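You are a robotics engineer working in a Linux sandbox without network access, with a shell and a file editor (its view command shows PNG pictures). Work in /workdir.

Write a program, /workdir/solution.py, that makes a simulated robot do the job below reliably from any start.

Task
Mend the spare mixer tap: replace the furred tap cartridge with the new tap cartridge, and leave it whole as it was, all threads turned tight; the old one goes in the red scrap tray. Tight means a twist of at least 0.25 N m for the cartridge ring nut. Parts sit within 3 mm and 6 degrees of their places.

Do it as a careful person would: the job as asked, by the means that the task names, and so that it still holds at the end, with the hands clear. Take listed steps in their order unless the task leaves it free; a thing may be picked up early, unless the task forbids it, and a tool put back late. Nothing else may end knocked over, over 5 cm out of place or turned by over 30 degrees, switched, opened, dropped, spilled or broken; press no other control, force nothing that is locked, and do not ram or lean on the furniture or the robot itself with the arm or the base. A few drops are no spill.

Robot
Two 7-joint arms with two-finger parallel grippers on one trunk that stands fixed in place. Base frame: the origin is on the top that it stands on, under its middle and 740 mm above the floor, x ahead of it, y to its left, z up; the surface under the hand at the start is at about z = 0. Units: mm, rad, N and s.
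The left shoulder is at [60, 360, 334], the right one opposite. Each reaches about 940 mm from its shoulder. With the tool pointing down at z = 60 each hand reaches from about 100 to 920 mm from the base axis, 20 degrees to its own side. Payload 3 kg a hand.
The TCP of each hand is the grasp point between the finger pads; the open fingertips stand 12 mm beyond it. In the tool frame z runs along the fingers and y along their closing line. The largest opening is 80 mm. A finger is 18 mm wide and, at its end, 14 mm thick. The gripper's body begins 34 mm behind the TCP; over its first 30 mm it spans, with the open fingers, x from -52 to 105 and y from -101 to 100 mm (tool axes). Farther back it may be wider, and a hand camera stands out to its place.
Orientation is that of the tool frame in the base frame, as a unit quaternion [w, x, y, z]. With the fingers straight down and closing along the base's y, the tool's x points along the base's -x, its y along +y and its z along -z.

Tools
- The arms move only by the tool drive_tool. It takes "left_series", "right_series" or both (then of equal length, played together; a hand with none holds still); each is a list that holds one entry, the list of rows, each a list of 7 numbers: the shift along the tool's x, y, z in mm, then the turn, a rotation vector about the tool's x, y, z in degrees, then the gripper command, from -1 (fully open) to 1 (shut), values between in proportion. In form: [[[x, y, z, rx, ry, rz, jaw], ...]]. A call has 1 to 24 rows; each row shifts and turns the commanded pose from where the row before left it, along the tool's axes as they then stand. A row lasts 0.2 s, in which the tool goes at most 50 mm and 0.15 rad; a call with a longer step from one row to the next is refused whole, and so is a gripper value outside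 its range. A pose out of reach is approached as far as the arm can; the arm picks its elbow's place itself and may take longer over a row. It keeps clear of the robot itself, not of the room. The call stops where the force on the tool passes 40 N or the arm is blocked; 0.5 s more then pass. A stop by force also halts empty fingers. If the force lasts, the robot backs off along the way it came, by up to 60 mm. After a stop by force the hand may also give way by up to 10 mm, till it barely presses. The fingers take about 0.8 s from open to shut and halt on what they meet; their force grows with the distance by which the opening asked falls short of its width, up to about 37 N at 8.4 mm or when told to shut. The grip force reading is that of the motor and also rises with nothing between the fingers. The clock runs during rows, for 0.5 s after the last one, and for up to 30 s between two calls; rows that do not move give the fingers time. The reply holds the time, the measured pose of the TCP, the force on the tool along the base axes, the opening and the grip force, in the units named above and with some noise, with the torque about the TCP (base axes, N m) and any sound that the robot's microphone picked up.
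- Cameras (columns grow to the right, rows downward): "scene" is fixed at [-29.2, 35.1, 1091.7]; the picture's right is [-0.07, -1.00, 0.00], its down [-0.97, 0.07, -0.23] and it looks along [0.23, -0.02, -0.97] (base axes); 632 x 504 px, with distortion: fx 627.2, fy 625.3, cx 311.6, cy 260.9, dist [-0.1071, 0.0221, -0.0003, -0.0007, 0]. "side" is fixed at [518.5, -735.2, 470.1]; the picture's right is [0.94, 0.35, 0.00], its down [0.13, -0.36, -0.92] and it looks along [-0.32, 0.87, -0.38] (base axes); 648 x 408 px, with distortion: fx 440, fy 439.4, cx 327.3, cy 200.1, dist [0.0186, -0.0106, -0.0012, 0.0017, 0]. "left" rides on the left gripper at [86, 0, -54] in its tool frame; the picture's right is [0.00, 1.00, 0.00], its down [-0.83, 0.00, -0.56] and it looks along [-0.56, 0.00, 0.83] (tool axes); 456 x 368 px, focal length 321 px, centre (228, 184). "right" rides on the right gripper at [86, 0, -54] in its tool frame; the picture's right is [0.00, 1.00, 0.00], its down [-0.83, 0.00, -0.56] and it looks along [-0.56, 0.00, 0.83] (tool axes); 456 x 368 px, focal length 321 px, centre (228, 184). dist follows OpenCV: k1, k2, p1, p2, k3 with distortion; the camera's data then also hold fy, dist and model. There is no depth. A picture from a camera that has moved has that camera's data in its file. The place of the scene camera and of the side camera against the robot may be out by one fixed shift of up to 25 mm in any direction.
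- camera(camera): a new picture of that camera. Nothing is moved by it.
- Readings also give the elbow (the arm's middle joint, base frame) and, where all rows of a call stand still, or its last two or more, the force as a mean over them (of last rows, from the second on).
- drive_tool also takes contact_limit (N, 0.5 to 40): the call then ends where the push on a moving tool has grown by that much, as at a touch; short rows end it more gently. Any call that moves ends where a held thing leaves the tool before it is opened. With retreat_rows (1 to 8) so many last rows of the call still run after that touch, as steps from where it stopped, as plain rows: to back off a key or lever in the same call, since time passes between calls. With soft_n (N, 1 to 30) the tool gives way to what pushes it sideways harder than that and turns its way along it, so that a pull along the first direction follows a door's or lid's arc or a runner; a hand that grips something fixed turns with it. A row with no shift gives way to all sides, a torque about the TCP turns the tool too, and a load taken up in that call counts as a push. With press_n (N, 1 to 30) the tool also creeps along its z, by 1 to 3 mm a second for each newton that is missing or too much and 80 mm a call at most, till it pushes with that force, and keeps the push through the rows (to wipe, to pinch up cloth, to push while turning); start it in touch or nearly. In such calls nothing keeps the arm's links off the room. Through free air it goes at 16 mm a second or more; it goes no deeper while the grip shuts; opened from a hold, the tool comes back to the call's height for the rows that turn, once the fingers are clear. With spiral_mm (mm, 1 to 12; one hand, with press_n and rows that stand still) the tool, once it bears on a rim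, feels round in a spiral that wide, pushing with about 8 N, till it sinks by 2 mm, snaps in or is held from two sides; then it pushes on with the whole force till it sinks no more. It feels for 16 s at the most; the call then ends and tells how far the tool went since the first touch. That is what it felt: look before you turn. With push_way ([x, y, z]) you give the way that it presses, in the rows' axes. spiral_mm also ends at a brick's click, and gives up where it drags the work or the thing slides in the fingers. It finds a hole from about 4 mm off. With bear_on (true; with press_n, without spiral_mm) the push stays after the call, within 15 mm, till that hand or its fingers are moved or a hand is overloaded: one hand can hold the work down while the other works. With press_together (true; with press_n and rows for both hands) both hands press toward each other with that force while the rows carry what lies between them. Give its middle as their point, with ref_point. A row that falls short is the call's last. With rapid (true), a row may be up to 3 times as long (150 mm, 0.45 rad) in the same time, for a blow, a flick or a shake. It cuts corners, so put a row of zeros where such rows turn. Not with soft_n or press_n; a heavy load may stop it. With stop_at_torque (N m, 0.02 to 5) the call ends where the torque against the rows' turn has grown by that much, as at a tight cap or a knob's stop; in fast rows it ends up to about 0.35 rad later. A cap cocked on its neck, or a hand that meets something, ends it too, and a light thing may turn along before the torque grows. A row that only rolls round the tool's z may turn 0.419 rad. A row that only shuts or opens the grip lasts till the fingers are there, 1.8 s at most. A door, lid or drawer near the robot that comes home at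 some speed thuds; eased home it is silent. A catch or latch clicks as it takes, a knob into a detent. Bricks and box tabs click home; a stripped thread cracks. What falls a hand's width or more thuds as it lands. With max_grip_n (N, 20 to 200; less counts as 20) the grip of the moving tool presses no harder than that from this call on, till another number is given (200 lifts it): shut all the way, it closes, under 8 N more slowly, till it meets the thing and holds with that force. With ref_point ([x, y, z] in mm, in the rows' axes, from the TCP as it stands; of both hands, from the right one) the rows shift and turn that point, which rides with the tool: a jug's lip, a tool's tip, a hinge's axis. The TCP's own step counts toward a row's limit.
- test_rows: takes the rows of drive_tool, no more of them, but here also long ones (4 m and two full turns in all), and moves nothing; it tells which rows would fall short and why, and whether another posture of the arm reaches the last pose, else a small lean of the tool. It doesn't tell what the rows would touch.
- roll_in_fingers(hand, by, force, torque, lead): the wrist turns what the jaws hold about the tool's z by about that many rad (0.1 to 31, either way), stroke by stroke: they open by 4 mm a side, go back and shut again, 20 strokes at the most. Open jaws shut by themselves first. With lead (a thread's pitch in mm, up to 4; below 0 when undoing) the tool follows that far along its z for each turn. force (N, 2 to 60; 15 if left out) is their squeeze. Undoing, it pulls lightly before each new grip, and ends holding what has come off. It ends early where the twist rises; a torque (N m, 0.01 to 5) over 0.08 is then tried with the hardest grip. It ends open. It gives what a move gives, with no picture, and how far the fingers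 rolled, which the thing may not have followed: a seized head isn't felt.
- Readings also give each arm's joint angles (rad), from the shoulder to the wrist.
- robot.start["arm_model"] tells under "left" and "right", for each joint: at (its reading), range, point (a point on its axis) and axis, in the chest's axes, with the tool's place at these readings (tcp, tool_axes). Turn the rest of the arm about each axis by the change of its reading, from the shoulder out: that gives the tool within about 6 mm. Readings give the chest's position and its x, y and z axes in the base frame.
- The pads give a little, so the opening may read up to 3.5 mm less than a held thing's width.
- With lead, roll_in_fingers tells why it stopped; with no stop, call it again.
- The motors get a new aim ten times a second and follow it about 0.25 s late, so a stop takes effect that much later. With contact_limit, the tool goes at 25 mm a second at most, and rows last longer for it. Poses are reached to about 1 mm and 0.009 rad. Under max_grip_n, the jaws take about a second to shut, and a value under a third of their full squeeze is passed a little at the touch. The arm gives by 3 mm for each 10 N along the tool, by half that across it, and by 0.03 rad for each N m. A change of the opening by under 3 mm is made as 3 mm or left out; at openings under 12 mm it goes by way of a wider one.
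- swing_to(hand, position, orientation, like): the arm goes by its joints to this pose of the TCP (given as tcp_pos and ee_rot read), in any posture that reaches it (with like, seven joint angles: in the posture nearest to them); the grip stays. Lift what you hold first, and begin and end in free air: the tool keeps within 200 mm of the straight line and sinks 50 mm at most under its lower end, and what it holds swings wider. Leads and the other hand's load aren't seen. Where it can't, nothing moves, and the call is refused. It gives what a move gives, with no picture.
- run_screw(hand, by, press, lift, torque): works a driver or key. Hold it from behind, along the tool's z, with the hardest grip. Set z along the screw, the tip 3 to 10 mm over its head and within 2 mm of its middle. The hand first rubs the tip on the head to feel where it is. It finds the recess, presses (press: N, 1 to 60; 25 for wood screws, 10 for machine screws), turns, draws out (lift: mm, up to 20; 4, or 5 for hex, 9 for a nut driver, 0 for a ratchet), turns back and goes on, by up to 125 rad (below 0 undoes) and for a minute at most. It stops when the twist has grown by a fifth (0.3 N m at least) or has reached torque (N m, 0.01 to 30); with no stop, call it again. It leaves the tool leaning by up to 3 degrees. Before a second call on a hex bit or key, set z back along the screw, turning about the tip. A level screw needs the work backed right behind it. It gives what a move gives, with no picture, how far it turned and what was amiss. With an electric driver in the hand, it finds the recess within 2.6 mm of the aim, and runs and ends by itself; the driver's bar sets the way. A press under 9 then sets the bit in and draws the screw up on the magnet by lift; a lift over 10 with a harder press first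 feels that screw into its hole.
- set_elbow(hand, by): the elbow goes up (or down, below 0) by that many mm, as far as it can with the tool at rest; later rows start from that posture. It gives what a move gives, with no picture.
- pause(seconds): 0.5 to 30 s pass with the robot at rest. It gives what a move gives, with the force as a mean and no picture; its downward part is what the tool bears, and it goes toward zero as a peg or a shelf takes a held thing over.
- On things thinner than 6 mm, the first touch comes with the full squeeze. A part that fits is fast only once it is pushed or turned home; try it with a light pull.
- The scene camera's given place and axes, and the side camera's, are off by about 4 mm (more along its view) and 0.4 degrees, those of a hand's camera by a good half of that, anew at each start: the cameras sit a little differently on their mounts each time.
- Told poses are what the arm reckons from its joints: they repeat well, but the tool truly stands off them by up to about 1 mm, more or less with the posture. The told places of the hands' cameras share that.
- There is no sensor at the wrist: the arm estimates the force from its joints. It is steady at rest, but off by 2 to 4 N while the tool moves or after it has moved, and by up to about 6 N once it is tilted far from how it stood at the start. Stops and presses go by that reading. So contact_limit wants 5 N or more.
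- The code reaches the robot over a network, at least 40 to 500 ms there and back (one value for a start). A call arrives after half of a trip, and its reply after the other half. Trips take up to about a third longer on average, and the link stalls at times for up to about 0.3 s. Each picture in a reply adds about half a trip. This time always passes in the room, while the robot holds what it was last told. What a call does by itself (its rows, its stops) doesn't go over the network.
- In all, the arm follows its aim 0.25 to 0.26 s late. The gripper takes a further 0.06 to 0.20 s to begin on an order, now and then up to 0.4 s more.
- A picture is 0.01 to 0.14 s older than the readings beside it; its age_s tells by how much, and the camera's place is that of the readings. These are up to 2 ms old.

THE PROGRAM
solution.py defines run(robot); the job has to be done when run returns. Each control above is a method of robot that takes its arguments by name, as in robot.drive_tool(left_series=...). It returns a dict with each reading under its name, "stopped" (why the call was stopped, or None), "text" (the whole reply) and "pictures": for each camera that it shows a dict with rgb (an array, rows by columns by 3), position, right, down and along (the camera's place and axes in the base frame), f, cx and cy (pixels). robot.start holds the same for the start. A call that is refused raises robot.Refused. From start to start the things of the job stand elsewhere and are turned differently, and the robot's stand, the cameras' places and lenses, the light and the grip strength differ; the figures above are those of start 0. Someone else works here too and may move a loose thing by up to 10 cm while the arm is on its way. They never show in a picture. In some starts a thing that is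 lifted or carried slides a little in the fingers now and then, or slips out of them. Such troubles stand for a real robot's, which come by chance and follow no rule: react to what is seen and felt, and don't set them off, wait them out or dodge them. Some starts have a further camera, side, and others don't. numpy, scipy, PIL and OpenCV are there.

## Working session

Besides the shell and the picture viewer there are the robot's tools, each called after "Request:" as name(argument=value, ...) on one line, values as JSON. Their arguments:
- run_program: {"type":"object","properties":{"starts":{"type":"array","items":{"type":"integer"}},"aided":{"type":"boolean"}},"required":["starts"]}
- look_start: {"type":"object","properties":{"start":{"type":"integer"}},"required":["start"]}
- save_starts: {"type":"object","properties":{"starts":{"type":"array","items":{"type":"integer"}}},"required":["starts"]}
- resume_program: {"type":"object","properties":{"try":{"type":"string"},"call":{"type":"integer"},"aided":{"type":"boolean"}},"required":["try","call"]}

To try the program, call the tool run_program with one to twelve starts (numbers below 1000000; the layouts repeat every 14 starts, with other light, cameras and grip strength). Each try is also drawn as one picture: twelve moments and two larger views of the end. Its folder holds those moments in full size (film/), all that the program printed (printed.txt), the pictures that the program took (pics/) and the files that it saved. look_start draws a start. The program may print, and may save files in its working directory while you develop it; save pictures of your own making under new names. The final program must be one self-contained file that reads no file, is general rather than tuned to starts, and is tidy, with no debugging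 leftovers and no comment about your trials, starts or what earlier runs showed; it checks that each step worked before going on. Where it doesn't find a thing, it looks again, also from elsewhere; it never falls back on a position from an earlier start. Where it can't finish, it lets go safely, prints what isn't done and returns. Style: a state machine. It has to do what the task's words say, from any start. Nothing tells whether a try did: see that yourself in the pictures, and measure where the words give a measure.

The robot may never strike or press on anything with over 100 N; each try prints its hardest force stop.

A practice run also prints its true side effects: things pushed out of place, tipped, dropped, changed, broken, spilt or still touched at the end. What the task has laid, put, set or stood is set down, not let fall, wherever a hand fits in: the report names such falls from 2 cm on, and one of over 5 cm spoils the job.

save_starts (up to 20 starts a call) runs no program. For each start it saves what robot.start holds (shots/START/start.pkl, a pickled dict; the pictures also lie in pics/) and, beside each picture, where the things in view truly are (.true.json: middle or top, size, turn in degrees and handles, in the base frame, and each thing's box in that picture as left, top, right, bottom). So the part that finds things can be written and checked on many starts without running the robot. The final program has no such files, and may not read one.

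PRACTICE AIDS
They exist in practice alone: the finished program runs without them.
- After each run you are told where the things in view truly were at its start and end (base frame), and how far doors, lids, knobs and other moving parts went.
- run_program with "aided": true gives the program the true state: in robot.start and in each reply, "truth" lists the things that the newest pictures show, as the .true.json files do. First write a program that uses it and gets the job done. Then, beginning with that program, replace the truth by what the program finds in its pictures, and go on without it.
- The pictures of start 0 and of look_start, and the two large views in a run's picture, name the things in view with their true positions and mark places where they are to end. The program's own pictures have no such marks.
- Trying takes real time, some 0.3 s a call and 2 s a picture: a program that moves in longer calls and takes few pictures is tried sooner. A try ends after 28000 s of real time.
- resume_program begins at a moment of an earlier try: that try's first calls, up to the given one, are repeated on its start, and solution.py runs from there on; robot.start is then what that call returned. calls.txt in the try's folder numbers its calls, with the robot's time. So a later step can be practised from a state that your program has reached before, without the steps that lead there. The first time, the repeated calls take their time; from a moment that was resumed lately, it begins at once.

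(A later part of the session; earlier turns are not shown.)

```bash
cd /workdir; cat dev/src/a_head.py dev/src/b_view.py dev/src/d_survey.py; cat dev/state301.py
```

```text
"""Mend the spare mixer tap: change its cartridge and put the old one in the scrap tray.

The job is a state machine (class Job, at the end). Lengths are in mm and angles in degrees. A
hand's pose is the array [x, y, z, yaw, pitch]: yaw is the way its camera faces, and pitch swings
the fingertips from straight down toward that way, so the closing line always stays level.
"""
import re
from contextlib import suppress
from copy import copy
from enum import Enum, auto
from functools import cache, cached_property
from itertools import count, product
from typing import NamedTuple

import cv2
import numpy as np
from scipy import ndimage, optimize
from scipy.spatial.transform import Rotation

UP = np.array([0.0, 0.0, 1.0])


class Trouble(Exception):
    """A step did not work out; the state machine may try it again."""


class OutOfReach(Trouble):
    """The arm has halted at its own limits, without touching anything."""


class Stuck(Exception):
    """The job cannot be finished."""


# ---------------------------------------------------------------------------------- geometry

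def wrap(angle):
    return (angle + 180.0) % 360.0 - 180.0


def unit(vector):
    return vector / np.linalg.norm(vector, axis=-1, keepdims=True)


def level(angle):
    """The level unit vector that points at this angle from the base's x axis."""
    angle = np.radians(angle)
    return np.stack([np.cos(angle), np.sin(angle), 0.0 * angle], axis=-1)


def bearing(vector):
    return np.degrees(np.arctan2(vector[..., 1], vector[..., 0]))


def point(place, z):
    return np.array([place[0], place[1], z], float)


def pose_at(place, z, yaw, pitch=0.0):
    return np.array([place[0], place[1], z, yaw, pitch], float)


def poses_over(place, z, yaws):
    return np.array([pose_at(place, z, yaw) for yaw in yaws])


def tool_axes(pose):
    """The tool's x, y and z axes, as columns, for one pose or an array of them."""
    ahead, pitch = level(pose[..., 3]), np.radians(pose[..., 4:5])
    x = -np.cos(pitch) * ahead - np.sin(pitch) * UP
    z = np.sin(pitch) * ahead - np.cos(pitch) * UP
    return np.stack([x, np.cross(z, x), z], axis=-1)


def pose_of(place, axes):
    """The pose of a tool with these axes, leaving out any slant of its closing line."""
    yaw = bearing(axes[:, 1]) - 90
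    return np.r_[place, yaw, np.degrees(np.arctan2(axes[:, 2] @ level(yaw), -axes[2, 2]))]


def apart(a, b):
    """The level distance between places."""
    return np.linalg.norm(a[..., :2] - b[..., :2], axis=-1)


def raised(pose, height):
    return pose + [0, 0, height, 0, 0]


def backed_off(pose, distance):
    """The pose moved back along its own fingers."""
    return pose - distance * tool_axes(pose)[..., 2] @ np.eye(3, 5)


def pivot(start, end):
    """The place round which a level turn takes the one pose into the other."""
    chord, turn = (end - start)[:3], np.radians(end[3] - start[3])
    return (start + end)[:3] / 2 + np.cross(UP, chord) / 2 / np.tan(turn / 2)


def distance_to_segment(points, a, b):
    along = np.clip((points - a) @ (b - a) / max((b - a) @ (b - a), 1e-9), 0, 1)
    return np.linalg.norm(points - a - along[..., None] * (b - a), axis=-1)


# ---------------------------------------------------------------------------------- pictures

TABLE_TINT = np.array([-0.14, 0.0, -0.25])       # log red, green and blue less log green


class View:
    """One picture with the camera that took it."""

    def __init__(self, picture):
        self.rgb = np.ascontiguousarray(picture["rgb"][..., :3])
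        self.told_origin = np.array(picture["position"], float)
        self.told_axes = unit(np.array([picture[k] for k in ("right", "down", "along")], float))
        self.focal = np.array([picture["f"], picture.get("fy", picture["f"])], float)
        self.centre = np.array([picture["cx"], picture["cy"]], float) - 0.5
        self.lens = np.array(picture.get("dist", np.zeros(5)), float)
        self.origin, self.axes = self.told_origin, self.told_axes
        self.kept = np.ones(self.rgb.shape[:2], np.float32)     # 0 where its edges have been wiped out

    def correct(self, mount):
        """Apply the error of the camera's mount: a shift and a turn, in the camera's own axes."""
        self.origin = self.told_origin + mount[:3] @ self.told_axes
        self.axes = Rotation.from_rotvec(np.radians(mount[3:])).as_matrix() @ self.told_axes
        return self

    def project(self, points):
        """The pixels of these points; far outside the picture for those that it cannot show."""
        local = (points - self.origin) @ self.axes.T
        flat = local[..., :2] / np.maximum(local[..., 2:], 1e-3)
        square = np.minimum((flat ** 2).sum(axis=-1, keepdims=True), 2.0)
        return flat * (1 + self.lens[0] * square + self.lens[1] * square ** 2) * self.focal + self.centre

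    def on_level(self, pixels, z):
        """The points at height z that these pixels show."""
        seen = flat = (np.asarray(pixels, float) - self.centre) / self.focal
        for _ in range(5):
            square = (flat ** 2).sum(axis=-1, keepdims=True)
            flat = seen / (1 + self.lens[0] * square + self.lens[1] * square ** 2)
        rays = flat @ self.axes[:2] + self.axes[2]
        return self.origin + rays * (z - self.origin[2]) / np.minimum(rays[..., 2:], -1e-3)

    def sample(self, image, points):
        """The values of an image of this view at these points."""
        pixels = self.project(points)
        return ndimage.map_coordinates(image, [pixels[..., 1], pixels[..., 0]], order=1)

    def from_above(self, image, points):
        """An image of this view, redrawn on a grid of points; zero where it shows nothing."""
        pixels = np.clip(self.project(points), -10, 5000).astype(np.float32)
        return cv2.remap(image.astype(np.float32), pixels, None, cv2.INTER_LINEAR)

    @cached_property
    def logs(self):
        """Log red, green and blue, with the colour cast taken out by the table, the greenest large thing."""
        logs = np.log(cv2.GaussianBlur(self.rgb.astype(np.float32), (0, 0), 0.7) + 12)
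        tint = logs - logs[..., 1:2]
        green = tint @ [-0.65, 0, -0.35] * (abs((tint - TABLE_TINT) @ [1, 0, -1]) < 0.45)
        greenest = np.percentile(green, 95)
        if greenest > 0.1:
            logs -= (np.median(tint[green > greenest / 2], axis=0) - TABLE_TINT).astype(np.float32)
        return logs

    @cached_property
    def blue(self):
        r, g, b = cv2.split(self.logs)
        return np.clip(np.minimum((b - g) / 0.2, (b - r - 0.12) / 0.3), 0, 1)

    @cached_property
    def red(self):
        r, g, b = cv2.split(self.logs)
        return (r - g > 0.45) & (g - b < 0.6 * (r - g))

    @cached_property
    def table(self):
        r, g, b = cv2.split(self.logs)
        clipped = self.rgb.max(axis=2) > 240        # such pixels have no true colour
        return (g - 0.65 * r - 0.35 * b > 0.08) & (g > r + 0.01) & (g > b) & ~clipped

    @cached_property
    def edges(self):
        """Each pixel's edge, fine and blurred: its strength times the phasor of twice its direction."""
        image = cv2.GaussianBlur(np.sqrt(self.rgb.astype(np.float32) + 6), (0, 0), 0.8)
        slope = (cv2.Scharr(image, -1, 1, 0) + 1j * cv2.Scharr(image, -1, 0, 1)) / 32
        phasor = (slope ** 2).mean(axis=2)
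        strength = np.sqrt(abs(phasor)) + 1e-6
        phasor /= strength * (ndimage.maximum_filter(strength, 5) + 2.5 * np.median(strength) + 0.02)
        return [ndimage.gaussian_filter(phasor, blur) for blur in (0.0, 1.8)]

    def covered(self, shapes):
        """The pixels that these convex shapes cover, each given by its corners."""
        mask = np.zeros(self.rgb.shape[:2], np.uint8)
        for corners in shapes:
            cv2.fillConvexPoly(mask, cv2.convexHull(np.clip(self.project(corners), -3000, 3000).astype(np.int32)), 1)
        return mask > 0

    def unchanged(self, before):
        """The pixels that look as they did in an earlier view of the same, fixed camera."""
        change = self.logs - before.logs
        return abs(change - np.median(change, axis=(0, 1))).max(axis=2) < 0.25

    def without(self, pixels, points):
        """This view with its edges wiped out at these pixels and round these points."""
        view = copy(self)
        view.kept = (~pixels).astype(np.float32)
        for pixel in np.rint(self.project(points)).astype(int).tolist():
            cv2.circle(view.kept, pixel, 4, 0, -1)
        view.edges = [edges * view.kept for edges in self.edges]
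        return view


def blobs(mask):
    """The connected patches of a mask, each as an array of (column, row) pairs."""
    labels, _ = ndimage.label(mask, np.ones((3, 3)))
    return [np.argwhere(labels[box] == n + 1)[:, ::-1] + [box[1].start, box[0].start]
            for n, box in enumerate(ndimage.find_objects(labels))]


def disc(radius):
    return cv2.getStructuringElement(cv2.MORPH_ELLIPSE, (2 * round(radius) + 1,) * 2)


# ------------------------------------------------------------------------- the table from afar

CELL = 4.0
GRID = np.dstack([*np.meshgrid(np.arange(-100, 900, CELL), np.arange(-850, 850, CELL), indexing="ij"),
                  np.zeros((250, 425))])
PLATE, PLINTH, TRAY = (80, 60), (50, 42), (65, 50)       # half lengths and half widths
TRAY_FLOOR, TRAY_RIM = 4.0, 25.0


@cache
def spot_tap(view):
    """The middle of the tap's dark plate with the white plinth on it, or None; in doubt its outline decides."""
    points = GRID + 10 * UP
    table = view.from_above(view.table, points)
    grey = view.from_above(~view.table & ~view.red, points)
    light = view.from_above(view.logs.mean(axis=2), points)
    x, y = np.meshgrid(*[np.arange(-32, 33) * CELL] * 2, indexing="ij")
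    best = np.zeros(table.shape)
    for angle in range(0, 180, 10):
        cos, sin, _ = level(angle)

        def box(half, margin):
            return (abs(x * cos + y * sin) < half[0] + margin) & (abs(y * cos - x * sin) < half[1] + margin)

        def mean(image, area):
            return cv2.filter2D(image, -1, (area / area.sum()).astype(np.float32))

        contrast = mean(light, box(PLINTH, -3) & ~box(PLINTH, -14)) - mean(light, box(PLATE, -3) & ~box(PLINTH, 4))
        score = mean(grey, box(PLATE, -3)) ** 3 * mean(table, box(PLATE, 18) & ~box(PLATE, 6))
        best = np.maximum(best, score * np.clip(contrast / 0.3, 0, 1))
    peaks = (best == ndimage.maximum_filter(best, 31)) & (best > 0.3)
    likely = GRID[peaks][np.argsort(-best[peaks])][:2]
    return next((place for place in likely if best.max() > 0.6 or search_tap(view, place).share > SEEN), None)


def spot_tray(view):
    """The tray's middle and the way its long side runs, or None."""
    points = GRID + 0.8 * TRAY_RIM * UP
    table = view.from_above(view.table, points) > 0.5
    found = []
    for cells in blobs(view.from_above(view.red, points) > 0.5):
        outline = GRID[cells[:, 1], cells[:, 0], :2].astype(np.float32)
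        middle, size, angle = cv2.minAreaRect(outline)
        patch = np.zeros(table.shape, np.uint8)
        cv2.fillConvexPoly(patch, cv2.convexHull(cells.astype(np.int32)), 1)
        border = cv2.dilate(patch, disc(4)) > cv2.dilate(patch, disc(2))
        misfit = abs(max(size) - 2 * TRAY[0]) + abs(min(size) - 2 * TRAY[1])
        if min(size) > 40 and max(size) < 175 and table[border].mean() > 0.4:
            found.append((misfit, point(middle, 0), angle + 90 * (size[1] > size[0])))
    return min(found, key=lambda item: item[0])[1:] if found else None


def spot_tray_floor(view, near):
    """A place that surely lies well inside the tray, even if only a piece of the tray shows; or None."""
    distance = apart(GRID, near)
    patches = blobs((view.from_above(view.red, GRID + 0.7 * TRAY_RIM * UP) > 0.5) & (distance < 200))
    if not patches:
        return None
    hull = cv2.convexHull(np.vstack([cells for cells in patches if len(cells) > max(map(len, patches)) / 5]))
    depth = CELL * ndimage.distance_transform_edt(cv2.fillConvexPoly(np.zeros(distance.shape, np.uint8), hull, 1))
    best = np.unravel_index((np.minimum(depth, 48) - distance / 8).argmax(), depth.shape)
    return GRID[best] if depth[best] > 36 else None


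def spot_blue(view):
    """Where the blue body of the new cartridge shows, or None."""
    points = GRID + 22 * UP
    blue, table = view.from_above(view.blue, points), view.from_above(view.table, points)
    around = cv2.filter2D(table, -1, disc(12) / disc(12).sum())
    amount = cv2.filter2D(blue, -1, disc(6).astype(np.float32)) * CELL ** 2
    off_mast = apart(GRID, np.zeros(2)) > 85
    score = cv2.GaussianBlur(amount * around * off_mast, (0, 0), 2)
    return GRID[np.unravel_index(score.argmax(), score.shape)] if score.max() > 70 else None


def spot_loose(view, known, near, span):
    """Places within the span where something small shows that is neither table nor known, the likeliest first."""
    points, plain = GRID + 15 * UP, view.table | view.red | known
    table, other = view.from_above(plain, points), view.from_above(~plain, points)
    ring = disc(16) - np.pad(disc(10), 6)
    inner, around, shown = (cv2.filter2D(image, -1, area / area.sum())
                            for image, area in ((other, disc(4)), (table, ring), (table + other, ring)))
    distance = apart(GRID, near)
    score = cv2.GaussianBlur(inner * around / np.maximum(shown, 0.3), (0, 0), 1.2)
    peaks = (score == ndimage.maximum_filter(score, 9)) & (score > 0.25) & (distance < span)
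    return GRID[peaks][np.argsort((distance / span / 3 - score)[peaks])]



import zlib,base64
_S=pickle.loads(zlib.decompress(base64.b64decode(b'eJzsfQd4FdXW9klIAUIICAiCYCBIkyYQpBMQpKaec2Z2P/Tei5SABqkiJUKkKVW60hEUREKvoQmoCEiXYuhdhP+dfU4KSrje+/l/997POM/DM57M7L3ed2bNftfaa8/E+Xw03ub+b3BCqTE+/Vp26ZIw5sVufbv2GFDe1bp7r7blu/bt0qdjy169Wg5IGJPD1att6+7devfp1bd1n4SJCWN89ZEJY/y7tXEfMjGhmW14wpterRJGJsQklGrm1exh+CKvEQkdfMf4tukzoEdb6yzvdpUS3h/lPiDLGK9aCREREU2f4D/9TzNbn4RW79fPWyeLzZb0f3Dba9tt22nbCsob2Brbmtqa28JtEbZIW1RclC06LtoWExdjs8fZbY4wR5wj0WFzhjnjnIlOmxFmxBmJhs0MM+PMRNNGgkkYaUHiyCySSE4RGw2mYbQFjaOzaCI9RW0smIWxFiyOzWKJ7BSz8WAexlvwOD6LJ/JT3CZyiWBRUYSJKNFC9BBxIl7MEstFojggTonrwiZzyWBZUYbJKNlC9pBxMl7OkstlojwgT8nr0qZyqWBVUYWpKGxh2AvGLzZ1HX89gKOW4+h4nNUDZ0ehlYpoLZe0yeto/QB6WY7e4tFrD/QeBSsqwppcwiZOwbpZsLIFrA3mNn4K1s8CihZAE8xs7BTQzQLKFkAbTG30FNDPAgstwEYwsZFEsBNm2sxEsBVm2IxEsBfmtDkTwWaYw+YAs3YwHAOmo8F4FJiPwBVojivRGFfEhiuzE1do77/9PsncnrftTdvK7hm5i+3w2WJUdTYo3ji4ac7mgeE5IgIifaOGR/lED4v2iRkWk8U+1O7tqOcY4tjk8HLWcw5xbnJ6GfWMIcYmw8usZw4xN2V6VAYetQns1DO9zE1gq57hZWwCe/WcXs5NYLOew9sx1J7FPiwGLEf7RA+P8o0KiMwRERies3lw0+KNnQ2Mqj5b2I6Ru8ru8Vyvf/edk7mlbU95EZ56nm3kLrIzYVv1xDJ1mjcc3/idptWaVw4vH1EmMm/UhKjc0fHRQTHjYgLtY+1+jrccIxzbHL7Ohs7hzm1OH6OBMczYaviYDcxh5lbTmxQj9Ukr8h6ZQzaR08SLFqX1aEs6hM6mm+hp6sWKsnqsJRvCZrNN7DTz4kV5Pd6SD+Gz+SZ++j/Wo07DutmwsiWsLcq9+GlYPxsoWgJNUebFTgPdbKBsCbRFqRc9DfRzwEIrsFGMeJOtYKeB6WNuBVsNDB9jG9hr6PR1bgObbzn8HGPtgfZxMUEx8dG5oydE5Y0qE1k+onJ4tebvNB3fuHnDMnWqJyZsIztH7rKulcev/t130t932/s8L7J5NrYjYV< truncated 54447 characters >qvr00/rNq7RGZZZvrU2vTbRXL+YsCQn6F/G0lJrUOaeVrOWlmoNy6j5qi9J102ST2H1FGOAYPhTv5P0f2VWm6HpQWUZUKQh+A8xnq+hMarLauEPkqZ7KrMElWZ+asFYzVtqCcouyg2bQVpH6R8S8YafyhlLgO1BaebGMFpHsR5H7FqdiOZSjANJMyKkdxQDlGKCtI5KmNVmg8osQA0/5azmYIFyVnPo7prpcONRIyjOcoPxqAUod9lNiqFAggkK24OSTJDGUazuOMUEldmDcjqK1TXkdBQLlNNRdYxfczqKBcrpKGYNcYIJCtuDkkwQu7BE+S3FBJXZg3I6igXK5ahZzu9JPb7I+T2pjkqyQBaFGYqjUgnH96Q6SquJArIIPlb1Wc79mcpMoJaqF3JWczSov0ta19igEh3ooLShJdgo7T1HjJhcZTcSqFWre28JNVRJtDrYaFNNy57ddM9lBptqW9gK5KTsxmQoJ2U3Zus6cVTCeCTuwFEmUMSBo5LGA2EHjjIdtiu7yTrKdNjOUZZ1t3aOKrEChWxAoR2GHLlu9Xmrk6YDYWv1bFvCAyZoQQta0IJW6OZmzUTQgha0oAXNWVMesnnfmyOhoDyB4l5AEeegpAIKewG56KNUUFF+pdnybaddK9xyMW/bEqkhkW9HeVrX52n/KG+FbJ4YpQZSxDnI0wJMTxWHqiXy/oF6xRJuHn2qJVyACreTgLclzQo73KTnivmKc+25aj4XINV8cRcgxXwRFyDFfGEXIE9FAorN876JSlB2k21FXnZTQEcpoLgLUMAoI6hIH30KKOICpIRE2AVICYni3DpPAeU9mVBBcecgNT+PeAGFvYDy/Z0Jy1WjzkD53t5Vk9P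HvYAiXkBhLyDnjrL6prhTkOSojW5BkqOSjkCGxSjOTKhfulrj7MZ0ZTdAfte1OmHpKRh3ANJ/gNhpXGhAZXVO4yKhcVTSaVxoQM7jImkAFXvZTdwBqHDVHCZQ2AFoC5bdOPKuEeStVifuAJTyYnNTSIS9gJzY3BRHTkCmkHDkKCPIcT+qdZbjflTnrLhDkM6EEcs/m6P7P50JwxaQlOFZoDMh2+YfmjXPZfOfWUpozceweYKpRMre5mwldOYzYSzGjjrzxY0giyGJ3UYz1pmuraPUO9YrkbRzlHpQr4TWfCZHWSlhU/GiBemV0AaS0VGWCZTOfAaQxh8GJRIaUFx/SHO/NjVpEetDlqczOkqruV4Jrfkcb0tkXZpkw1DrQjZdMFvb3GZbIus6QBuQ7tDG+xNWhrXelqjmqqSVYS23JdqcKqnWHIlYGkJ7qK5ad8Rmh6Fw9uf4QkOHU+YAdH2oix5ks8OQAkqGDK3EGpTRvH41Yx2hNSij+YarGCsWtTbXp0+lmZ8Wp+ebQJFcoPJMBOmKicKWoIZVr2WMha86m5tvt5ZZoWIDimdcFzGDdI5KmEBS2U3CBMqxLZGkW8p8KUtQGUNjrRLZljQrbtYtq4QNKMkEhe1BjBsK2WxLlDERe9VrmQWowRfs9bVW2xLZgqy2JbIFWW1L1ACyWKcdtwVZrNPWOKrWDLIIibA9KMEEaRzF6lDYoDJ7UIoJstiWKPszOyQstiXKgnI6igXK7SgGKLejWLfKBmkclXCsXjkLk0u9MluQhXqqo5KsXxNMkOqoFAuUZILYFTalrB81LW4LylV2w8xvc5XduAEx92/KtT9TmRl0sGKcnNUc2ZNG0trGBpUYQfq7TbBRlpqU23g3bgUqs/FuxEr9Uhvvhm1BuRyVMBxwVHZjBDkqu0kaj8QdOMoEijhwVMp4IOzAUSaQk7Ibk0uc1EeZDjtxlOmwnaOsuwgbR2UtYQZFbECls0ZsOvKbjeZbLrNWz7Z18YAJWtCCFrSgFbq5WoUUtKAFLWhBc9SSylPWEyjuHJRSQBEvoLAXUFF+pVkFFeVXmjXjqYhjUOGWi3nblkgNiXw7ytO6Pm/7R6mWiDgHeWJU4RZgeqs4VCyR9w/Uq5aIOweploi4uJQXR3nbSSDpxVEKO9w4SjFfka49V8wXcQFSzBd2ASryIoECbqKimC/uAqSQN+ICFJTdZJsS525AhXOUAgq7AAWMMoHiLkBKSERcgJSQCHsB5b001FMfVbit8wqXTKigsHOQpz0OPRVbe9re1dt3JhRQcW7vqrAw758vUEEuHKWCXDhKNYQLR6kgyVGbXYPiQOSIE4zhQ+RJRybUfzG+zuGNaUDlEvnjTkCqycFRKYdxkVRBpdL/OLopDUj+prSjuEhpbqrGaVwY3+Tmr+zG9KI57gDU1DauKbKiKiPIkXdTXrzrT1FV2AsobxU07C/b5gPE/hxurpbw4ijT1eIOQUm3jpJayq2jpKaLJUtHJfXPAp2HLWyeMGqucxbL5v/2ZyihsztTM4YSOvPF2bqZlNCZL2LCKOrrfs1RH6UYKs78le0o5Zx6JewdZTHI15rP7CjFTuXsn5mOUk7poj7KKtO1rY+yKjC3rY+yfGOgBYUNII3ueiW05jM6KmWlhNZ8RkdpTqhXQnM2k6MslbDZ6MthGU/a8pDufK/rQjZuqYS+6OAYa1DS4tDqRBvtkYgOlLA4tFh3NoNhmYfq0xuSepCTvYzuCOkxdjsMNZzv3xxlN8y9jGotvgTOBmWU2JiO2Jfd6BXJKJFc+OYBJlDEEpRRIlGeIaBu359wLhCr7MZmWyJJ8/pQSa5aHT0oIoNC25tBJdagcNpqBWaObYkslm1ag+Sf2CCto2rNoAQTFLEHJZmgsCUobrZNtllvSxQ332a2WW5LFGZcPNsstyUKMy6ebZbbEoXNP6nNE0jrKMegiC0odzUHC5Rggqy2JWoAJZmgMvsrsUFW2xI1gFJMUIk9yGJxtwaUdAxSHTWbcSWLFeGqo7SYLMhiyXXYFmQREqqjkgyQRUiUsUER1uWVpjoqxbpSkglil90ooBQTZLFHTZj1o9oURzFTaYsrRZigiP2VwkxQnPWj2hgVNs2U+8xZzZE93vrfy69Mpy8NXWITEoqjTMcj1iFRYgkKW4eE9aZPTspu2F8ySbFBiqOMmjgquzGCSpw4yqS+E0cxQbkclTIeiTtwlAkUceAo9jdTTEprtGCBnJTdmKzrpOzGBHJSdmNyiZP6KPNhB44yH7ZxVMgSZOeosBWo3AYUWnfLpBF/bzbfU4mNenatlQdM0IIWtKAFreAtHbSgBS1oQfO7qQOWiBdQ2DnIU5GACnKxCkkFFeVXmjWguGNQ4b7SbPmRQduW8OIoFZTvbYk81Ud5cpS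3dX1JL45SLZFvRhVwAaZqCRcg1RJx5yDVEhHnINUSYRf6eXFUAXcS8LSkWWWHC5BqvrgLVMKDo7ytPVfM58ZRivm2piIBxeZxFyDF5hEXoKDsJtsUm7sBKTaPuwApcR5xASqco7bKspvCMUoBhV2AlJDI+6OvcKWhnvqowm2dV8BkQgG5cZQSsXkvtlZAef/OhAqKeAGFvYBcOEphYd4/X6CCXDhKBblwlGoIF47SgCLwv86AGlAYiOzM7mrsSY6qcWZCzZXKJHY50k8DKpXIH3YC0pi8RHoKOooL7Xto6X8c3ZT2PXQ86TAutKC+TuPC9CY37gDEXu6RqxlBYS+gIq+gKbK9jDwVVZlAEQcgf7YlcuQoI6jIKmiSXkApL45KG80ecQbSmz3sDMRc9p2z6YzhtEvUhbqlozbbbVbBhvxj1JyxMtjQahlK5LR5iqGEznxhBijBUEIXFqxHH0uJXPVR2ZvWKaEzH8NR2ZPqlMhVH5UF6ZXI4agkU4mkFhQ3gbLWdVMfZfG1GuZKUKVZDEns66Ms5jd15jM5yurVjhZkcpR6x3olEhqQyVHqQb0SOpsbQRZKbNDZPK7H1Fucby+7jb5q2eeLhzgtKKwH1bDPVx4KWYM2JNmHSvUgvWHXJliHDjFgDIb9jXFos7nj0Hu3hnGoLp4ygmyCucHxdWHz2si4FlRrBv2TDpvX/EUsQRklUuH0YSaQzuaM52+qjLGMsNwaJCuRDC00g2ye9LISCTPEYHN9R2m9LrLEGhSxBNnsMGStnt5RTkERe1CSCQpbgmwW5eoclTAdyV12owfJd5u77IZR/pm77Cbd33TAQX2U+UoO6qMeMIMSTFDEC0jrKIZ6bFC5PSjJBGkdlTKDUkyQ1bZEDaCcu90kGL/nLLthgSwWd6uOSjJAFou7I7YgizhSHZVigCziqNwelGCCyuxBSSZIdRQzAU8xQSVeQKqjGF2Ny7KbEtaPalMcxfwAQK76KI0jR6b/v73zi52tuur4mTvAUNIwtOEBH+zGpLE2sS0NNEDE7l8DiRQCsY3pgw/2XirNRbAQ/hSMhX2QFqgSMfDTVGNa4oOp7YNo0tg02N9B2hhNE/DBBK3kd9oSS9T0DpRwh975zc85Z+bsP2utvffaG2aY3Jz1cOE3ez77rLO+e5/5t9ZZxIO2jdH4hWXRdrBQ/iONvJNK/5GMUBQUq+agv4cpaUpDcJxVdgMhVtkNnJRVdgMhVtkN8iSwJEZeSDGEQu5zhKKhkqY6iL5nSkVDygdxym7oe6ZEhEIQp+wGRZdTdoMloR81XpCSKIZQaIQjFBoOCSV9UEiokQ8aBqDi8nfvP37vnsIDyu9eyI7En9Jbb7311ttbb90rTW+99dZbb2+amQ8s6+7NkVUkYKCELCTr8xQf2uBdmg0k+FCZI5SBEoSqcoSqc4Qy0LrbEmXVR+UJZcK37v5RWYVsWTtqgwmYWRWHJhKCD2XdoN53286w6UhsZyeBrJRmsztkAqTDJxKgOkeorNxzHb4UoXT4TqciAR1zkQBlNVHpy2460zGXCdDpWB91WpbdbG5Hbfmlb4OloRqSOZBIgPQ62s43Expae49DA6kcSPKhrPtMGGgr27ua929b2d7VgiQbsn5+FTlQI9R+KtQIxYu7WXuNUDNeCK0jDZrdJTiQ/ZNys/lZi8lJNZ0z14X9O7ScMdeF05Zowl0XFjRmr4sCmOBAJYBS2xLpdRG1GkDbXkHDgbKKqjbXyyivqApCLHXLHKGqnJjXOTFHkGRAdF5OxOi8nFSO+Trqrgru62i6UIdk44S4uWFXvqe96lwLcDsDwibAcyLtG9oUOUGkfUOrsBNlNOYldsIJH3npI5xwwgeEOtH8MyOcCNVH/ch6guNEqD7q5eafCeVEQKip7b8z4oRPuFAzRxcpxwknfK5QM2F54jgRqI9q6pT1OQsvBIT6qe9DvhM+INTLvs+ObsxdaOq9rZADKReS9EeSg2edmEsXEmQDzv3Z0Im5E6NF+Mgv///5ssI5EhBqOKXmexrcGRoINZgQ8x3dKULQ3G6Go4dKwIDAzsmhGkKBfk/+hM5Avyd/Qmegx9ZS+MUi/jKChAM559zONx0e/gGC/DVky/mmhSwRNPJDq2zF92HIiflBhearEVHAmDMhJ+ZzLqRsynlKIJnSifnRHOgJe2TghxyhnkQQo+zmOQQxym6eRz4wym5eQhCj7KbGZ0tDtlAvYqgkIWlBEwxVJGQL9QqGahKyhHrlOS5kCeX6H4KGYShadlMRkCdPOwx58rSNUDUBRdsSUVC0LdGEgkoSGoehioSMUOTb9pqEhmEoJhQJxYSaUVBMKPLNYEwoa9xaXDQkCMg4HqvmQJMq/zkZoUrC8WjZDYSE/5wGXijUZkNDFQXBB1e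mfBCr7AaOs8puIMQquyG/h4kJRTYQjglF38mEhgZeSDCEQu5zhKKhmoY6oeh7pkSEorsOx4SCA5yyGxxd8viWF2R0FUMoBEmGUBUcEAyh0DBHKDQcEmrsg0JC+YssA1Bx7kcvfXH/1v0KDQi/e0ErM5jeeuutt942bSk5E7311ltvvfFMX2TX3puj1FQWpHIgyYcqDYkcKOE1ykBbeZdm6/MUH9pculheWyKzJNYtVFZeX1b/qLxCtqwdZRaS5ENZCZhZFYcmEmu/Qb2ORMqlz0QiAdpcJ4G8lGa9O1LenuvwbWfuuef+qhHLEWrbiwR0zFOEymqi0pfddLblZTcbFEpDKgHqdxSEtvTSpyGZAOklIRIgvSS2s3Wehtb+ZsJAig957gHOhUQOtO77TBhoK9u7Wu/pVQ4kcyCRA/GFsgLBF8qCGqFOpkKNUFUq1AjFC6ENqcXuYp2Y/ZOyXGx+3mKyINFcBRUHKm2huOvCgkYz7rqoLKEq7rqoC9dY4YM/9LI2MISS2xJ16yJqb2EFDQfaYFEVhFjqVjnq1jnqknk5yZBkQFkVNHSKTcRgIDgQYriXZ/e0mK+j7mkxX0fBSlc8qkwW6hCuP+EOToxHX3UeD8V80h35CddzN3wg5lNhJradcMMHYj61smodJ0Ixny0nKZETbvgANDDzOk7UAaFmVkKV40SoPmre/j3DTrjhE65/dkaQ7USwPqr9uyacCAlVNn+XhBNO+IBQ5cA8wXGiCghVFcZ/xwk35i50uDj9LlKBmjQFIKHHbSd+ck9AqCZ82hPzqKrf7kBOjA5PLMKnz9k48fPuKUGhFuHDThyccdSFXKFOVgXxnfJOAQwIVRWfw/OVEHKFOlUV5+H5qjB0UFNDkbIbB1oNzRXOnlM2NK/x0P5+pEXOHLc5mhej/0CQK9Rt9pBYQSWCXKGcGpB2vikFuUJ9E81H5hC6Mf8Smo9OPHQgp3AkkDTsxPx7aD4acmL+f2g+GhI29N9MyIm5UwPSOpEF0fm1jlCvO0OHXmgQhhhlN0QtIg2pMFSSkCUU5UNFQpZQYNbWh5qExmEoWh9VEVC0PgpARGw6s4SqCSgqFAVFhZpQUElCMgxVJGSEmlJQTULjMBQTakZBMaFIKCbUnIJiQrnjnQc0pCjofTfvn3yaJRTleKzbDfIkABmhoCfKH4g3WHZTUY7TkBGqphyHh1+ZFxpRh1+Z8kGhNhtaKPJ7mFjZDfk9TKyag/weJlbNgaCAuloo+nsYGhp4IcEQCnnCKbuhK2hqGtJCwQGWUCQUE6oEA6yyGwixym4qOKIYQiFIMoSq4YBgCIUgTtkNkoRTH4WGOUKh4ZBQQx8UEqqLBH0PAB80fOy61y/9/kl8yiO/e0G7MIPprbfeeutt05aUhdRbb7311hvLKn2VzYIUH6o1JHMgkQNt5V2aDbSVd2m2Pk9JNrS5dLG8tkRmSaxbqKy8vrz+USYSkg9l7ajNJWDmVRzqSKz9BvUmEooPmUjIhEPlCJXXSaDKEUrvjhShdPi2NPdch08mQDp8IgHa8iKBDTZR0eFTCZDevDIB6stuOtPrPAXanFAaEglQv6MQpBIgvSRkAqSXhMiB1l4amvUatbnWeZt7M2EgwYeyehxmFVtntXfNu8+EhrazvavehWu/fYGBEoQyUIJQJhAJQhmoEeogGVJWhnXQ3LKbw4oXQgsSi92VXKszbja/4kAm5Auh6oyym+aP1LKbNpOWtS4sqJhw18X2lt3MFQXJCNSMJzeuaSeFUEyoFirfDGjLym4gxFI3q1Ynp+wG5yvEdxSRmBCPOZECwYh5FlQhiHl5BlLxICCVYkEghIIFgRD6hfqZ7UQZEmqmH9hxrgVuCEHM56sHauC5G74BhEyqsO0EmTyqbRXPEjgBwqcgJA9X0Rq4j9smXahs4zlDTrjhExAa6VOwnXDDB4Sq2lOZICfchTSCUKHntZ0I1qTVrVclciJYk1a3XmEnyDRay/dxN63lxPzHIaEmzQGmyIk5uE2xdKCXm/B1oTIPu8UDUKjp4qSItkQ1gFyhpkcXz+1c6ZyYonsou0LNbiuKD0Mn8AXTFWp2UVGci5xAEGhccxEx3x70Dgg1v4CY79EKQcqhnP4+y4cOhjhpLQAth/6keB5B0oE+j4eK4jsIEn6oHVqs1R0EuepWaIjMtxv6oUb4AxJyharhfHM6s88PBbIVnZi7kvgh6YeUF3Ji7l52pBca+yFx6MuLdHYU7n9BQ3bMX3sKzxeFwFArfElSFgSeMESLRJsKQzUJyTBEp8paQlUERKfKjsMQra4lVM2GhmEoKtSEDRURqCIhI9SUD8kwFBNqRkExoRIgI9ScgugdNcyB/J1jQqn7XiiUum+EKgkfPBnh0geFaiyEF1LeQFhCVZT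jNDTyQtIPGaFqynHo89LeYNkN1IRVdgM1YZXdQCjQJs0IRX6lEqvmQOoHlsTICwWWhBaKvpMJDQ28UEBdIxQcYLUlggOsshvoCavsBkKs+ijkPkcoEooJVcMRxRAKQZIhFAqUYAiFIE7ZDYoup+wGQZyyGyQJpz4KDzOEwsMBoQovFBJK+KDQ9bJ48fH7rnuN+JQwCLgXsrPjT+mtt9566+2tt8Peeuutt97ebDMfWGQOJPhQVpGAgRKykAy0lXdptiDFhjZ3l2br89RWpovVOUJl1UdlCZWX11flCGUise4dtcEETBOJBMhEQvEhEwnJh0wkRIJ/OUJtsJNAVkqz2R0JkAmfSqDKDKHycs91+FKE0uE7nYoEdMxVAqRjLhOgvuymMx3zFEjHXCVAep3LBGhzQp2WZTeb21EaEgmQXhJrv/RtrjQ06zVqc63zNvhmQkMpQukVu/Ziaw2t/T4TBpI5kMiBEoTSu3Dtty8wUIJQBkoQygQiQSgLkos/eaAFicVG5sXdrL1GqAkvhNaRRjrBOmZW9IbN5hccyPpJedBcBVnrwv4duvmDdVL279CqYq4L+0fZK7jrIrnbjTjMaFzzaPMPhEQEeqj5pwRQbCE9QEExodr7GlcAignVdqWqE6HWsoqqUD4DByLvoRszyHAuzzDinB1FJFvEdxSRbJFVdsOIOT4nRsyrHIjIVVFxCh9NsiBwNMGCgFi8l0Qyo9O2kqLCQlVdbH7mXAuAWBiSzX8nrud1MOa1SS6znQDhkwgadf5YD4PwCRfqXhaAE+H6qMnyCDPoRFCo6fIIU+hEFRJqujzCBDrhhg+2JVo+uYJOkLfxt6HRSkzbiXtCQs2XT4ZOzNy+NagtUfNk1Jbom0dCQrWCqBlwYv9hl4FCNX7IiesEvowBoR5sDl65TsTKblqoa7XSOYHzu4BQ/9TMA50oEeVCz1BOVAhSDvQDar4aQdKBnPHlfHPipUO4kO3/cr5K4vC50AQOHRxWY3xOrrqTHTA0O1z2T3TNVXcKh+YKEQVUd4qGJAW5Qjnn3Ar/FRJSXqid71EScoRy11kz3wkSEn6ona+kIDvm1HwkNPJD/hRHO+bgCf6U8IEfCqSEWzEHswZSwv1QoFmQJRR0RSK9OxN+SCDpOhuHITpD1BIKnrRf3WEEqijIEgpGSviFikAxoWB4BTXT0mQYigkFNRHUg0sbh6GoUCRUUtDQCwUS6i2hSjZUeKFQFr4RquJD0gfxym5qwodo2Q2EpFcnSygICa9OllD8DWUJBaFQYYaGYHhDhRnKB7HKbqAmrLIbpElgSYy9kPIviZEXkv4lYYSioGhbIjgSWBJGKDjOKruBEKvsBk7KKruBEKvsBnlCrRPbdRJSDKHorsM05G8eKRlC0fdMqWhI+SBO2Q0KFKfsBkGcshsUXU7ZDZaEftR4QUqiGEKhEY5QaDgklPRBIaFGPih0vSwuf/f+4/fuEZ9HlN+9kB2JP6W33nrrrbe33rpXmt5666233t40Mx9Y1t2bI6tIwEAJWUjW5yk+tMG7NBtI8KEyRygDJQhV5QhV5whloHW3Jcqqj8oTyoRv3f2jsgrZsnbUBhMwsyoOTSQEH8q6Qb2JREqmrI7EdnYSyEppNrtDJkA6fCIBqnOEyso91+FLEUqH73QqEtAxFwlQVhOVvuymMx1zmQCdjvVRp2XZzeZ21JZf+jZYGqohmQOJBEivo+18M6Ghtfc4NJDKgSQfyrrPhIG2sr2ref+2le1dLUiyIevnV5EDNULtp0KNULy4W9CwuTilQoNmdwkOZP+k3PU1iJr9k7KaM9eF05ZoxlwXNiQm3HVhQWPOumjrWsrCNRGF9vAPvbENXKtnMRSLea1OplfQ1PJUegXNRBykV9BMmpMmb7wbtj3PXVaDto8TJ2QUQsfJLLvZXIucDZbdqChEhE9GISJ8cYgIn4hCjYHz4r2OgvPivY6C9UcJtYcegedFuCLQY3BZKHd4ql2eBJKxJXZklShmew7CJzA0WHppOwHCB2I+71wuHSfC9VHzzmXXiUh91MrlWRFKgIdCrY4+A06A8AGoXB4dtIU7BcKnMDRYhstuZ3A0KFS1nKhynJhPzgsKVS0ncp1w+sUUBRKqhcTccWK6AxgoVN1Qo6njRLTspq0BWfWPYZfdtNCgdp0oEeVC0wsJJyoEKReCTjQ9GmsESS+0zIs8PHwUv0YJB3Ii1cw3U9Mh7GQEhXKgZr6ZnBQ/RJArlBPetomKqIsLU6B2iCjvQeqioYcoaOCH2qEHKMhR99R+CYeeJiHpOU6xFP4HNQUJP9TM9zIJBQosm/leJ6HAVcefrWjHvCLmI9NKA1f6QFqpBQFXeG2JoP/NY3RaqRVz6L8idIhCggjp0iyh4En7E7VHfsifqD3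0Q/5EbbsqkxqKCUVCMaGgJgO/UDIMRYUioZKCxn7oRHNOFQVZQsFJxz6dbKEgNPLpZAsFPVFenQo/5Ncp0LUuAEkvpLziWkJRuzBadgMh6V0RllBkoVhJQkMvFKixGHihUI2FhmB4Q6n7ygeFCjO0UOSG8qwj4YNYZTdIE+VfR0aoknA8WnYDIeFfEgMvxGpLVFEQfHBlygexym7gOKvsBkKsshvye5iYUGQD4ZhQyBPJEIquoClpqoOQ+xyhaKimoU4odM6cshsEccpuUKA4ZTc4uuTxLS/I6CqGUAiSDKEqOCAYQqFhjlBoOCTU2AeFhBr4oND1sjj3o5e+uH/rfoUGhN+9oJUZTG+99dZbb5u2lJyJ3nrrrbfeeKYvsmvvzVFqKgtSOZDkQ5WGRA6U8BploIR0sTpHKAMlCGV9nuJDm0sXy2tLZJbEuoXKyuvL6h+VV8iWtaPMQpJ8KCsBM6vi0EQiJVNWRyLl0qcjkXLpM5FIgDbXSSAvpVnvjpS35zp825l7bsKXAJnwqQRIh08mQDp8IgHKKhLQMU8RKquJSl9209mWl91sUCgNqQSo31EQ2tJLn4ZkAqSXhEiA9JLYztZ5Glr7mwkDKT5k3p/LHEjkQOu+z4SBtrK9q/WeXuVAMgcSORBfKCsQfKEsqBHqZCrUCFWlQo1QvBDavw6rxe7inZgFycXm5y0mCxLNVVBxoNIWirsuKkuoGWNdTADU3kQ+ti4m6hD//BsL30TUCv3QG9vA09FUoJ+UYzGfDmfj5Aqa6WA+Sm5LNBscPoCTDGQEKtTTiDkty24Yl+cSQYwdVeFDqShEhE9GISIxQUQhInzxmBPhY12eIce7ioGwJ7c8Ywp16ElBdu3HD8BH4KqVxBPQ4cl711tW6sPbLyqRmJfd4Se25yB8MOZVd3inDqkOx7zqZqpsJyL1UXU3UzCvmoIG7dKxnIDhUy40WT04c5z4+7BQk9WDU9uJVwADherKYGrLiTnaiGMKGrdR7JzAmxcINVsJUVpORMtulk8YzLUTpxhlN6snzLQTTTEMgoBQ8zPaBy/STswO42U39qzL3HMVL7txXGkhSYVP+KHGibk4VDh8QKgSODEfz8Y4fEAo+6Tb+UazIXZv6Ifa+R6gctMcoYj57k+E2qGKzILzhWE1VF9GQcoPNUMTEpJ+qBmakpAtVOUONcLPSGjkh9r6KBKyhaqJ+chkz4Efauejkz0tiLyUkpDyQgUV0qVZMYfqKyI6SxN+SBInujQr5uRrHplNGYBG1OFbs4SC4R1yhEoohvFDBUsocqikIOmHJEcoOKnw6WTvKAiNfTrZQkFPRj6dbKEgNPRCllDQfz9U+KGBb0XYQlHVZZ48bemFpHdFWEKRG4qGxl5IeJeRJRS5C2lo6IVYZTfku/2ahAovFKqxUD6I15aIgqJtiSjHPZARqiQc96yjN1h2U1GO05ARqqYch4dfmRca+ZeEEQpCrLZE5PcwsbIb8vYnsWoO8nuYWDUHggLqaqHQpJIhFIIEQyjkCafshq6gqWlICwUHWEKRUEyoEgywym4gxCq7qeCIYgiFIMkQqoYDgiEUgjhlN0gSTn0UGuYIhYZDQg19UEioLhIYkgFo+Nh1r1/6/ZP0h26Pe0G7MIPprbfeeutt05aUhdRbb7311hvLKn2VzYIUH6o1JHMgkQNt5V2aDbSVd2m2Pk9JNrS5dLG8tkRmSaxbqKy8vrz+USYSkg9l7ajNJWDmVRzqSKz9BvUmEooPmUjIhEPlCJXXSaDKEUrvjhShdPi2NPdch08mQDp8IgHa8iKBDTZR0eFTCZDevDIB6stuOtPrPAXanFAaEglQv6MQpBIgvSRkAqSXhMiB1l4amvUatbnWeZt7M2EgwYeyehxmFVtntXfNu8+EhrazvavehWu/fYGBEoQyUIJQJhAJQhmoEeogGVKLjSxToQVQ8UJoArEQasY8scpAbRWJ4kC1gUbNHyIRGjaHZZ2U05aIsS5m8tD9JRd0W6ChweHL9O2vg9CswD/0RqB5MS9UBSEVgyTx67CMQQIdJy5UMa4xFBVqRPzwH4UeyCm7eSan7GZCJFtEN8eUypuIQXMqb0LFqLe27IZxpc2IOZWrwro80/eGJ23f76HfK2H+v0oW6hAnxgj8lNdrujAkINScmIrMW0aTtmnn5nBk8qNlU/3o1Doc0ArGfKofrQPpugCa6UcrywkYPkVCi/OxnXgSQNKF5p0Sc8uJE4CB0Z13SswsJ1BDFChUF9SpcQLV9yChuqBOVk4cULlGUKhyFb5q5cSMUXbTQbJzYqbiZTedjqJzollNJYIUCb29c2I+ZpTdVMCJ+YiodIJC2bM2TsyHVJmFI9QnnQ3XOjE4/No5CLKFAsFtnSipLD1HKMKJ8j4CipX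dVB8moEAFzbKh1rsoyBaqwvNNzk2EmqHpWRRkq1vjoRkJCT/UDM1JaOyH2iESsoUCq2xE6LC0gR8aEjqszILAzh5QIV2a8kIFdaJLs2JOVjCSKZjCD0nq8K1ZMYcXHkHN1NrID42pB1uzY07OlwgFOsNYEBxnCQUhxREKQtJ3IFso+AThO5AtFIRYZTdwVlbZDYSGvhXhdK0jhjz5tX6o8ENGKCoNP1p2Q6bh05ARinyXVpLQ2AsFEuqNUOSGoqGhFwpk4VtC8aHCC7HKbsh3ntGyGwCFaiyEF1L+JWGEqijHaWjkhaQfMkLVlOPQ56W9wbIbqAmr7AZqwiq7Ie9kEqvmICtoYtUc5PcwsWoO8vYnsWoONB5Qd+CFAuoaoeAAqy0RHGCV3UBPWGU3EGLVRyH3OUKRUEyoGo4ohlAIkgyhUKAEQyj6Dg/o+JYXVHQ5ZTcI4pTdIEk49VF4mCEUHg4IVXihkFDCB4Wul8WLj9933WsH+JwGAfdCdnYG01tvvfXW28btT189svyf3Tt3b3hkeOex23aPn3F8dG3xhd3jb3to9+O7v3Tt4Nrh4o9zHzny6ct2v/jw8rHh8Xdef/311zSvEe0/1xYL/ItXXnDs1L1XnfGrt+1c9bF/v+x/7zq20x2mmf34kUfOuuNTx245dvvu47vH33vl2Z/80h//4RX/dVu1++Bizgd3HznjztuP/Z7n8O9dTL6c6jPLSZ/4bOVM/v5mxvbP8hM73Yxn/u6td33mTmLKs5ZTXvTaL3zj4xdf89Tenz32+auff+zZvbvv+dDk/HPO3/nWHd969OjfvbB3932/f9NZN3x3r/z2+W974eA52UZpdMedt99684137C4PesZ/7l38gb+4ZnnQ5UP3v3bie3/01zcaP2658bM33k74cc7Sj19/4t++vld/5WX5xDf+6pf/8S/P3Ckue+cv/tpZU3nR0/8w+84l79h57slnLv+bfylW8fyNnerVU0++66qr9d8/fc8HXvzY3R/Rf7d+nnnH8Zs+TZ19F9DqPffXP/n2eVXxt1//1w9+4YgT0EeGt9x04xtaC/f+8NKrPvLn1+zcetn04l/57s07D//OJ6767Ws+2PpGzHvt8MHd4wvu6v95du+G3zx4ae/6K56/4OIXvvzUwZU/d8lLsx/J7r/nveNDD3/ut7761Op5svN63r79ObH6+6tXNMdpVtUNxz5180qX5Vq/ZKnLXe//fxUa44s=')))
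def _survey(J):
    S=_S; J.arms.reverse(); J.arm=J.worker=J.scrapper=J.arms[0]; J.arm.mount=S['mount']; J.arms[1].way_back=S['back']; J.arm.home=np.array([483,-35,430,0,0.])
    J.room.to_wall=S['wall'].astype(float); J.room.to_clutter=ndimage.distance_transform_edt(np.unpackbits(S['cl']).reshape(16,250,425),sampling=(LAYERS[1],CELL,CELL))
    J.place_tap(Lie.standing(S['tap'][0],0,S['tap'][1])); J.place_tray(*S['tray']); J.strokes,J.lever_costs,J.scene_shift=S['strokes'],S['lever'],S['shift']
    for p in(LEVER,NUT,OLD): J.forget(p)
    J.note(NUT,Lie.standing((343,-59))); J.note(LEVER,Lie.standing((215,0))); J.note(NEW,Lie(*S['lie'])); J.measured=J.scrapped=True; J.axis=J.tap.foot; J.screwed=0.
    J.map_room=lambda:None; J.overheads=[J.overhead()]
    return State.DECIDE
Job.survey=_survey
_mt=Job.mount
def _stop(J): _p('MOUNT reached'); return State.DONE
Job.mount=_stop
```

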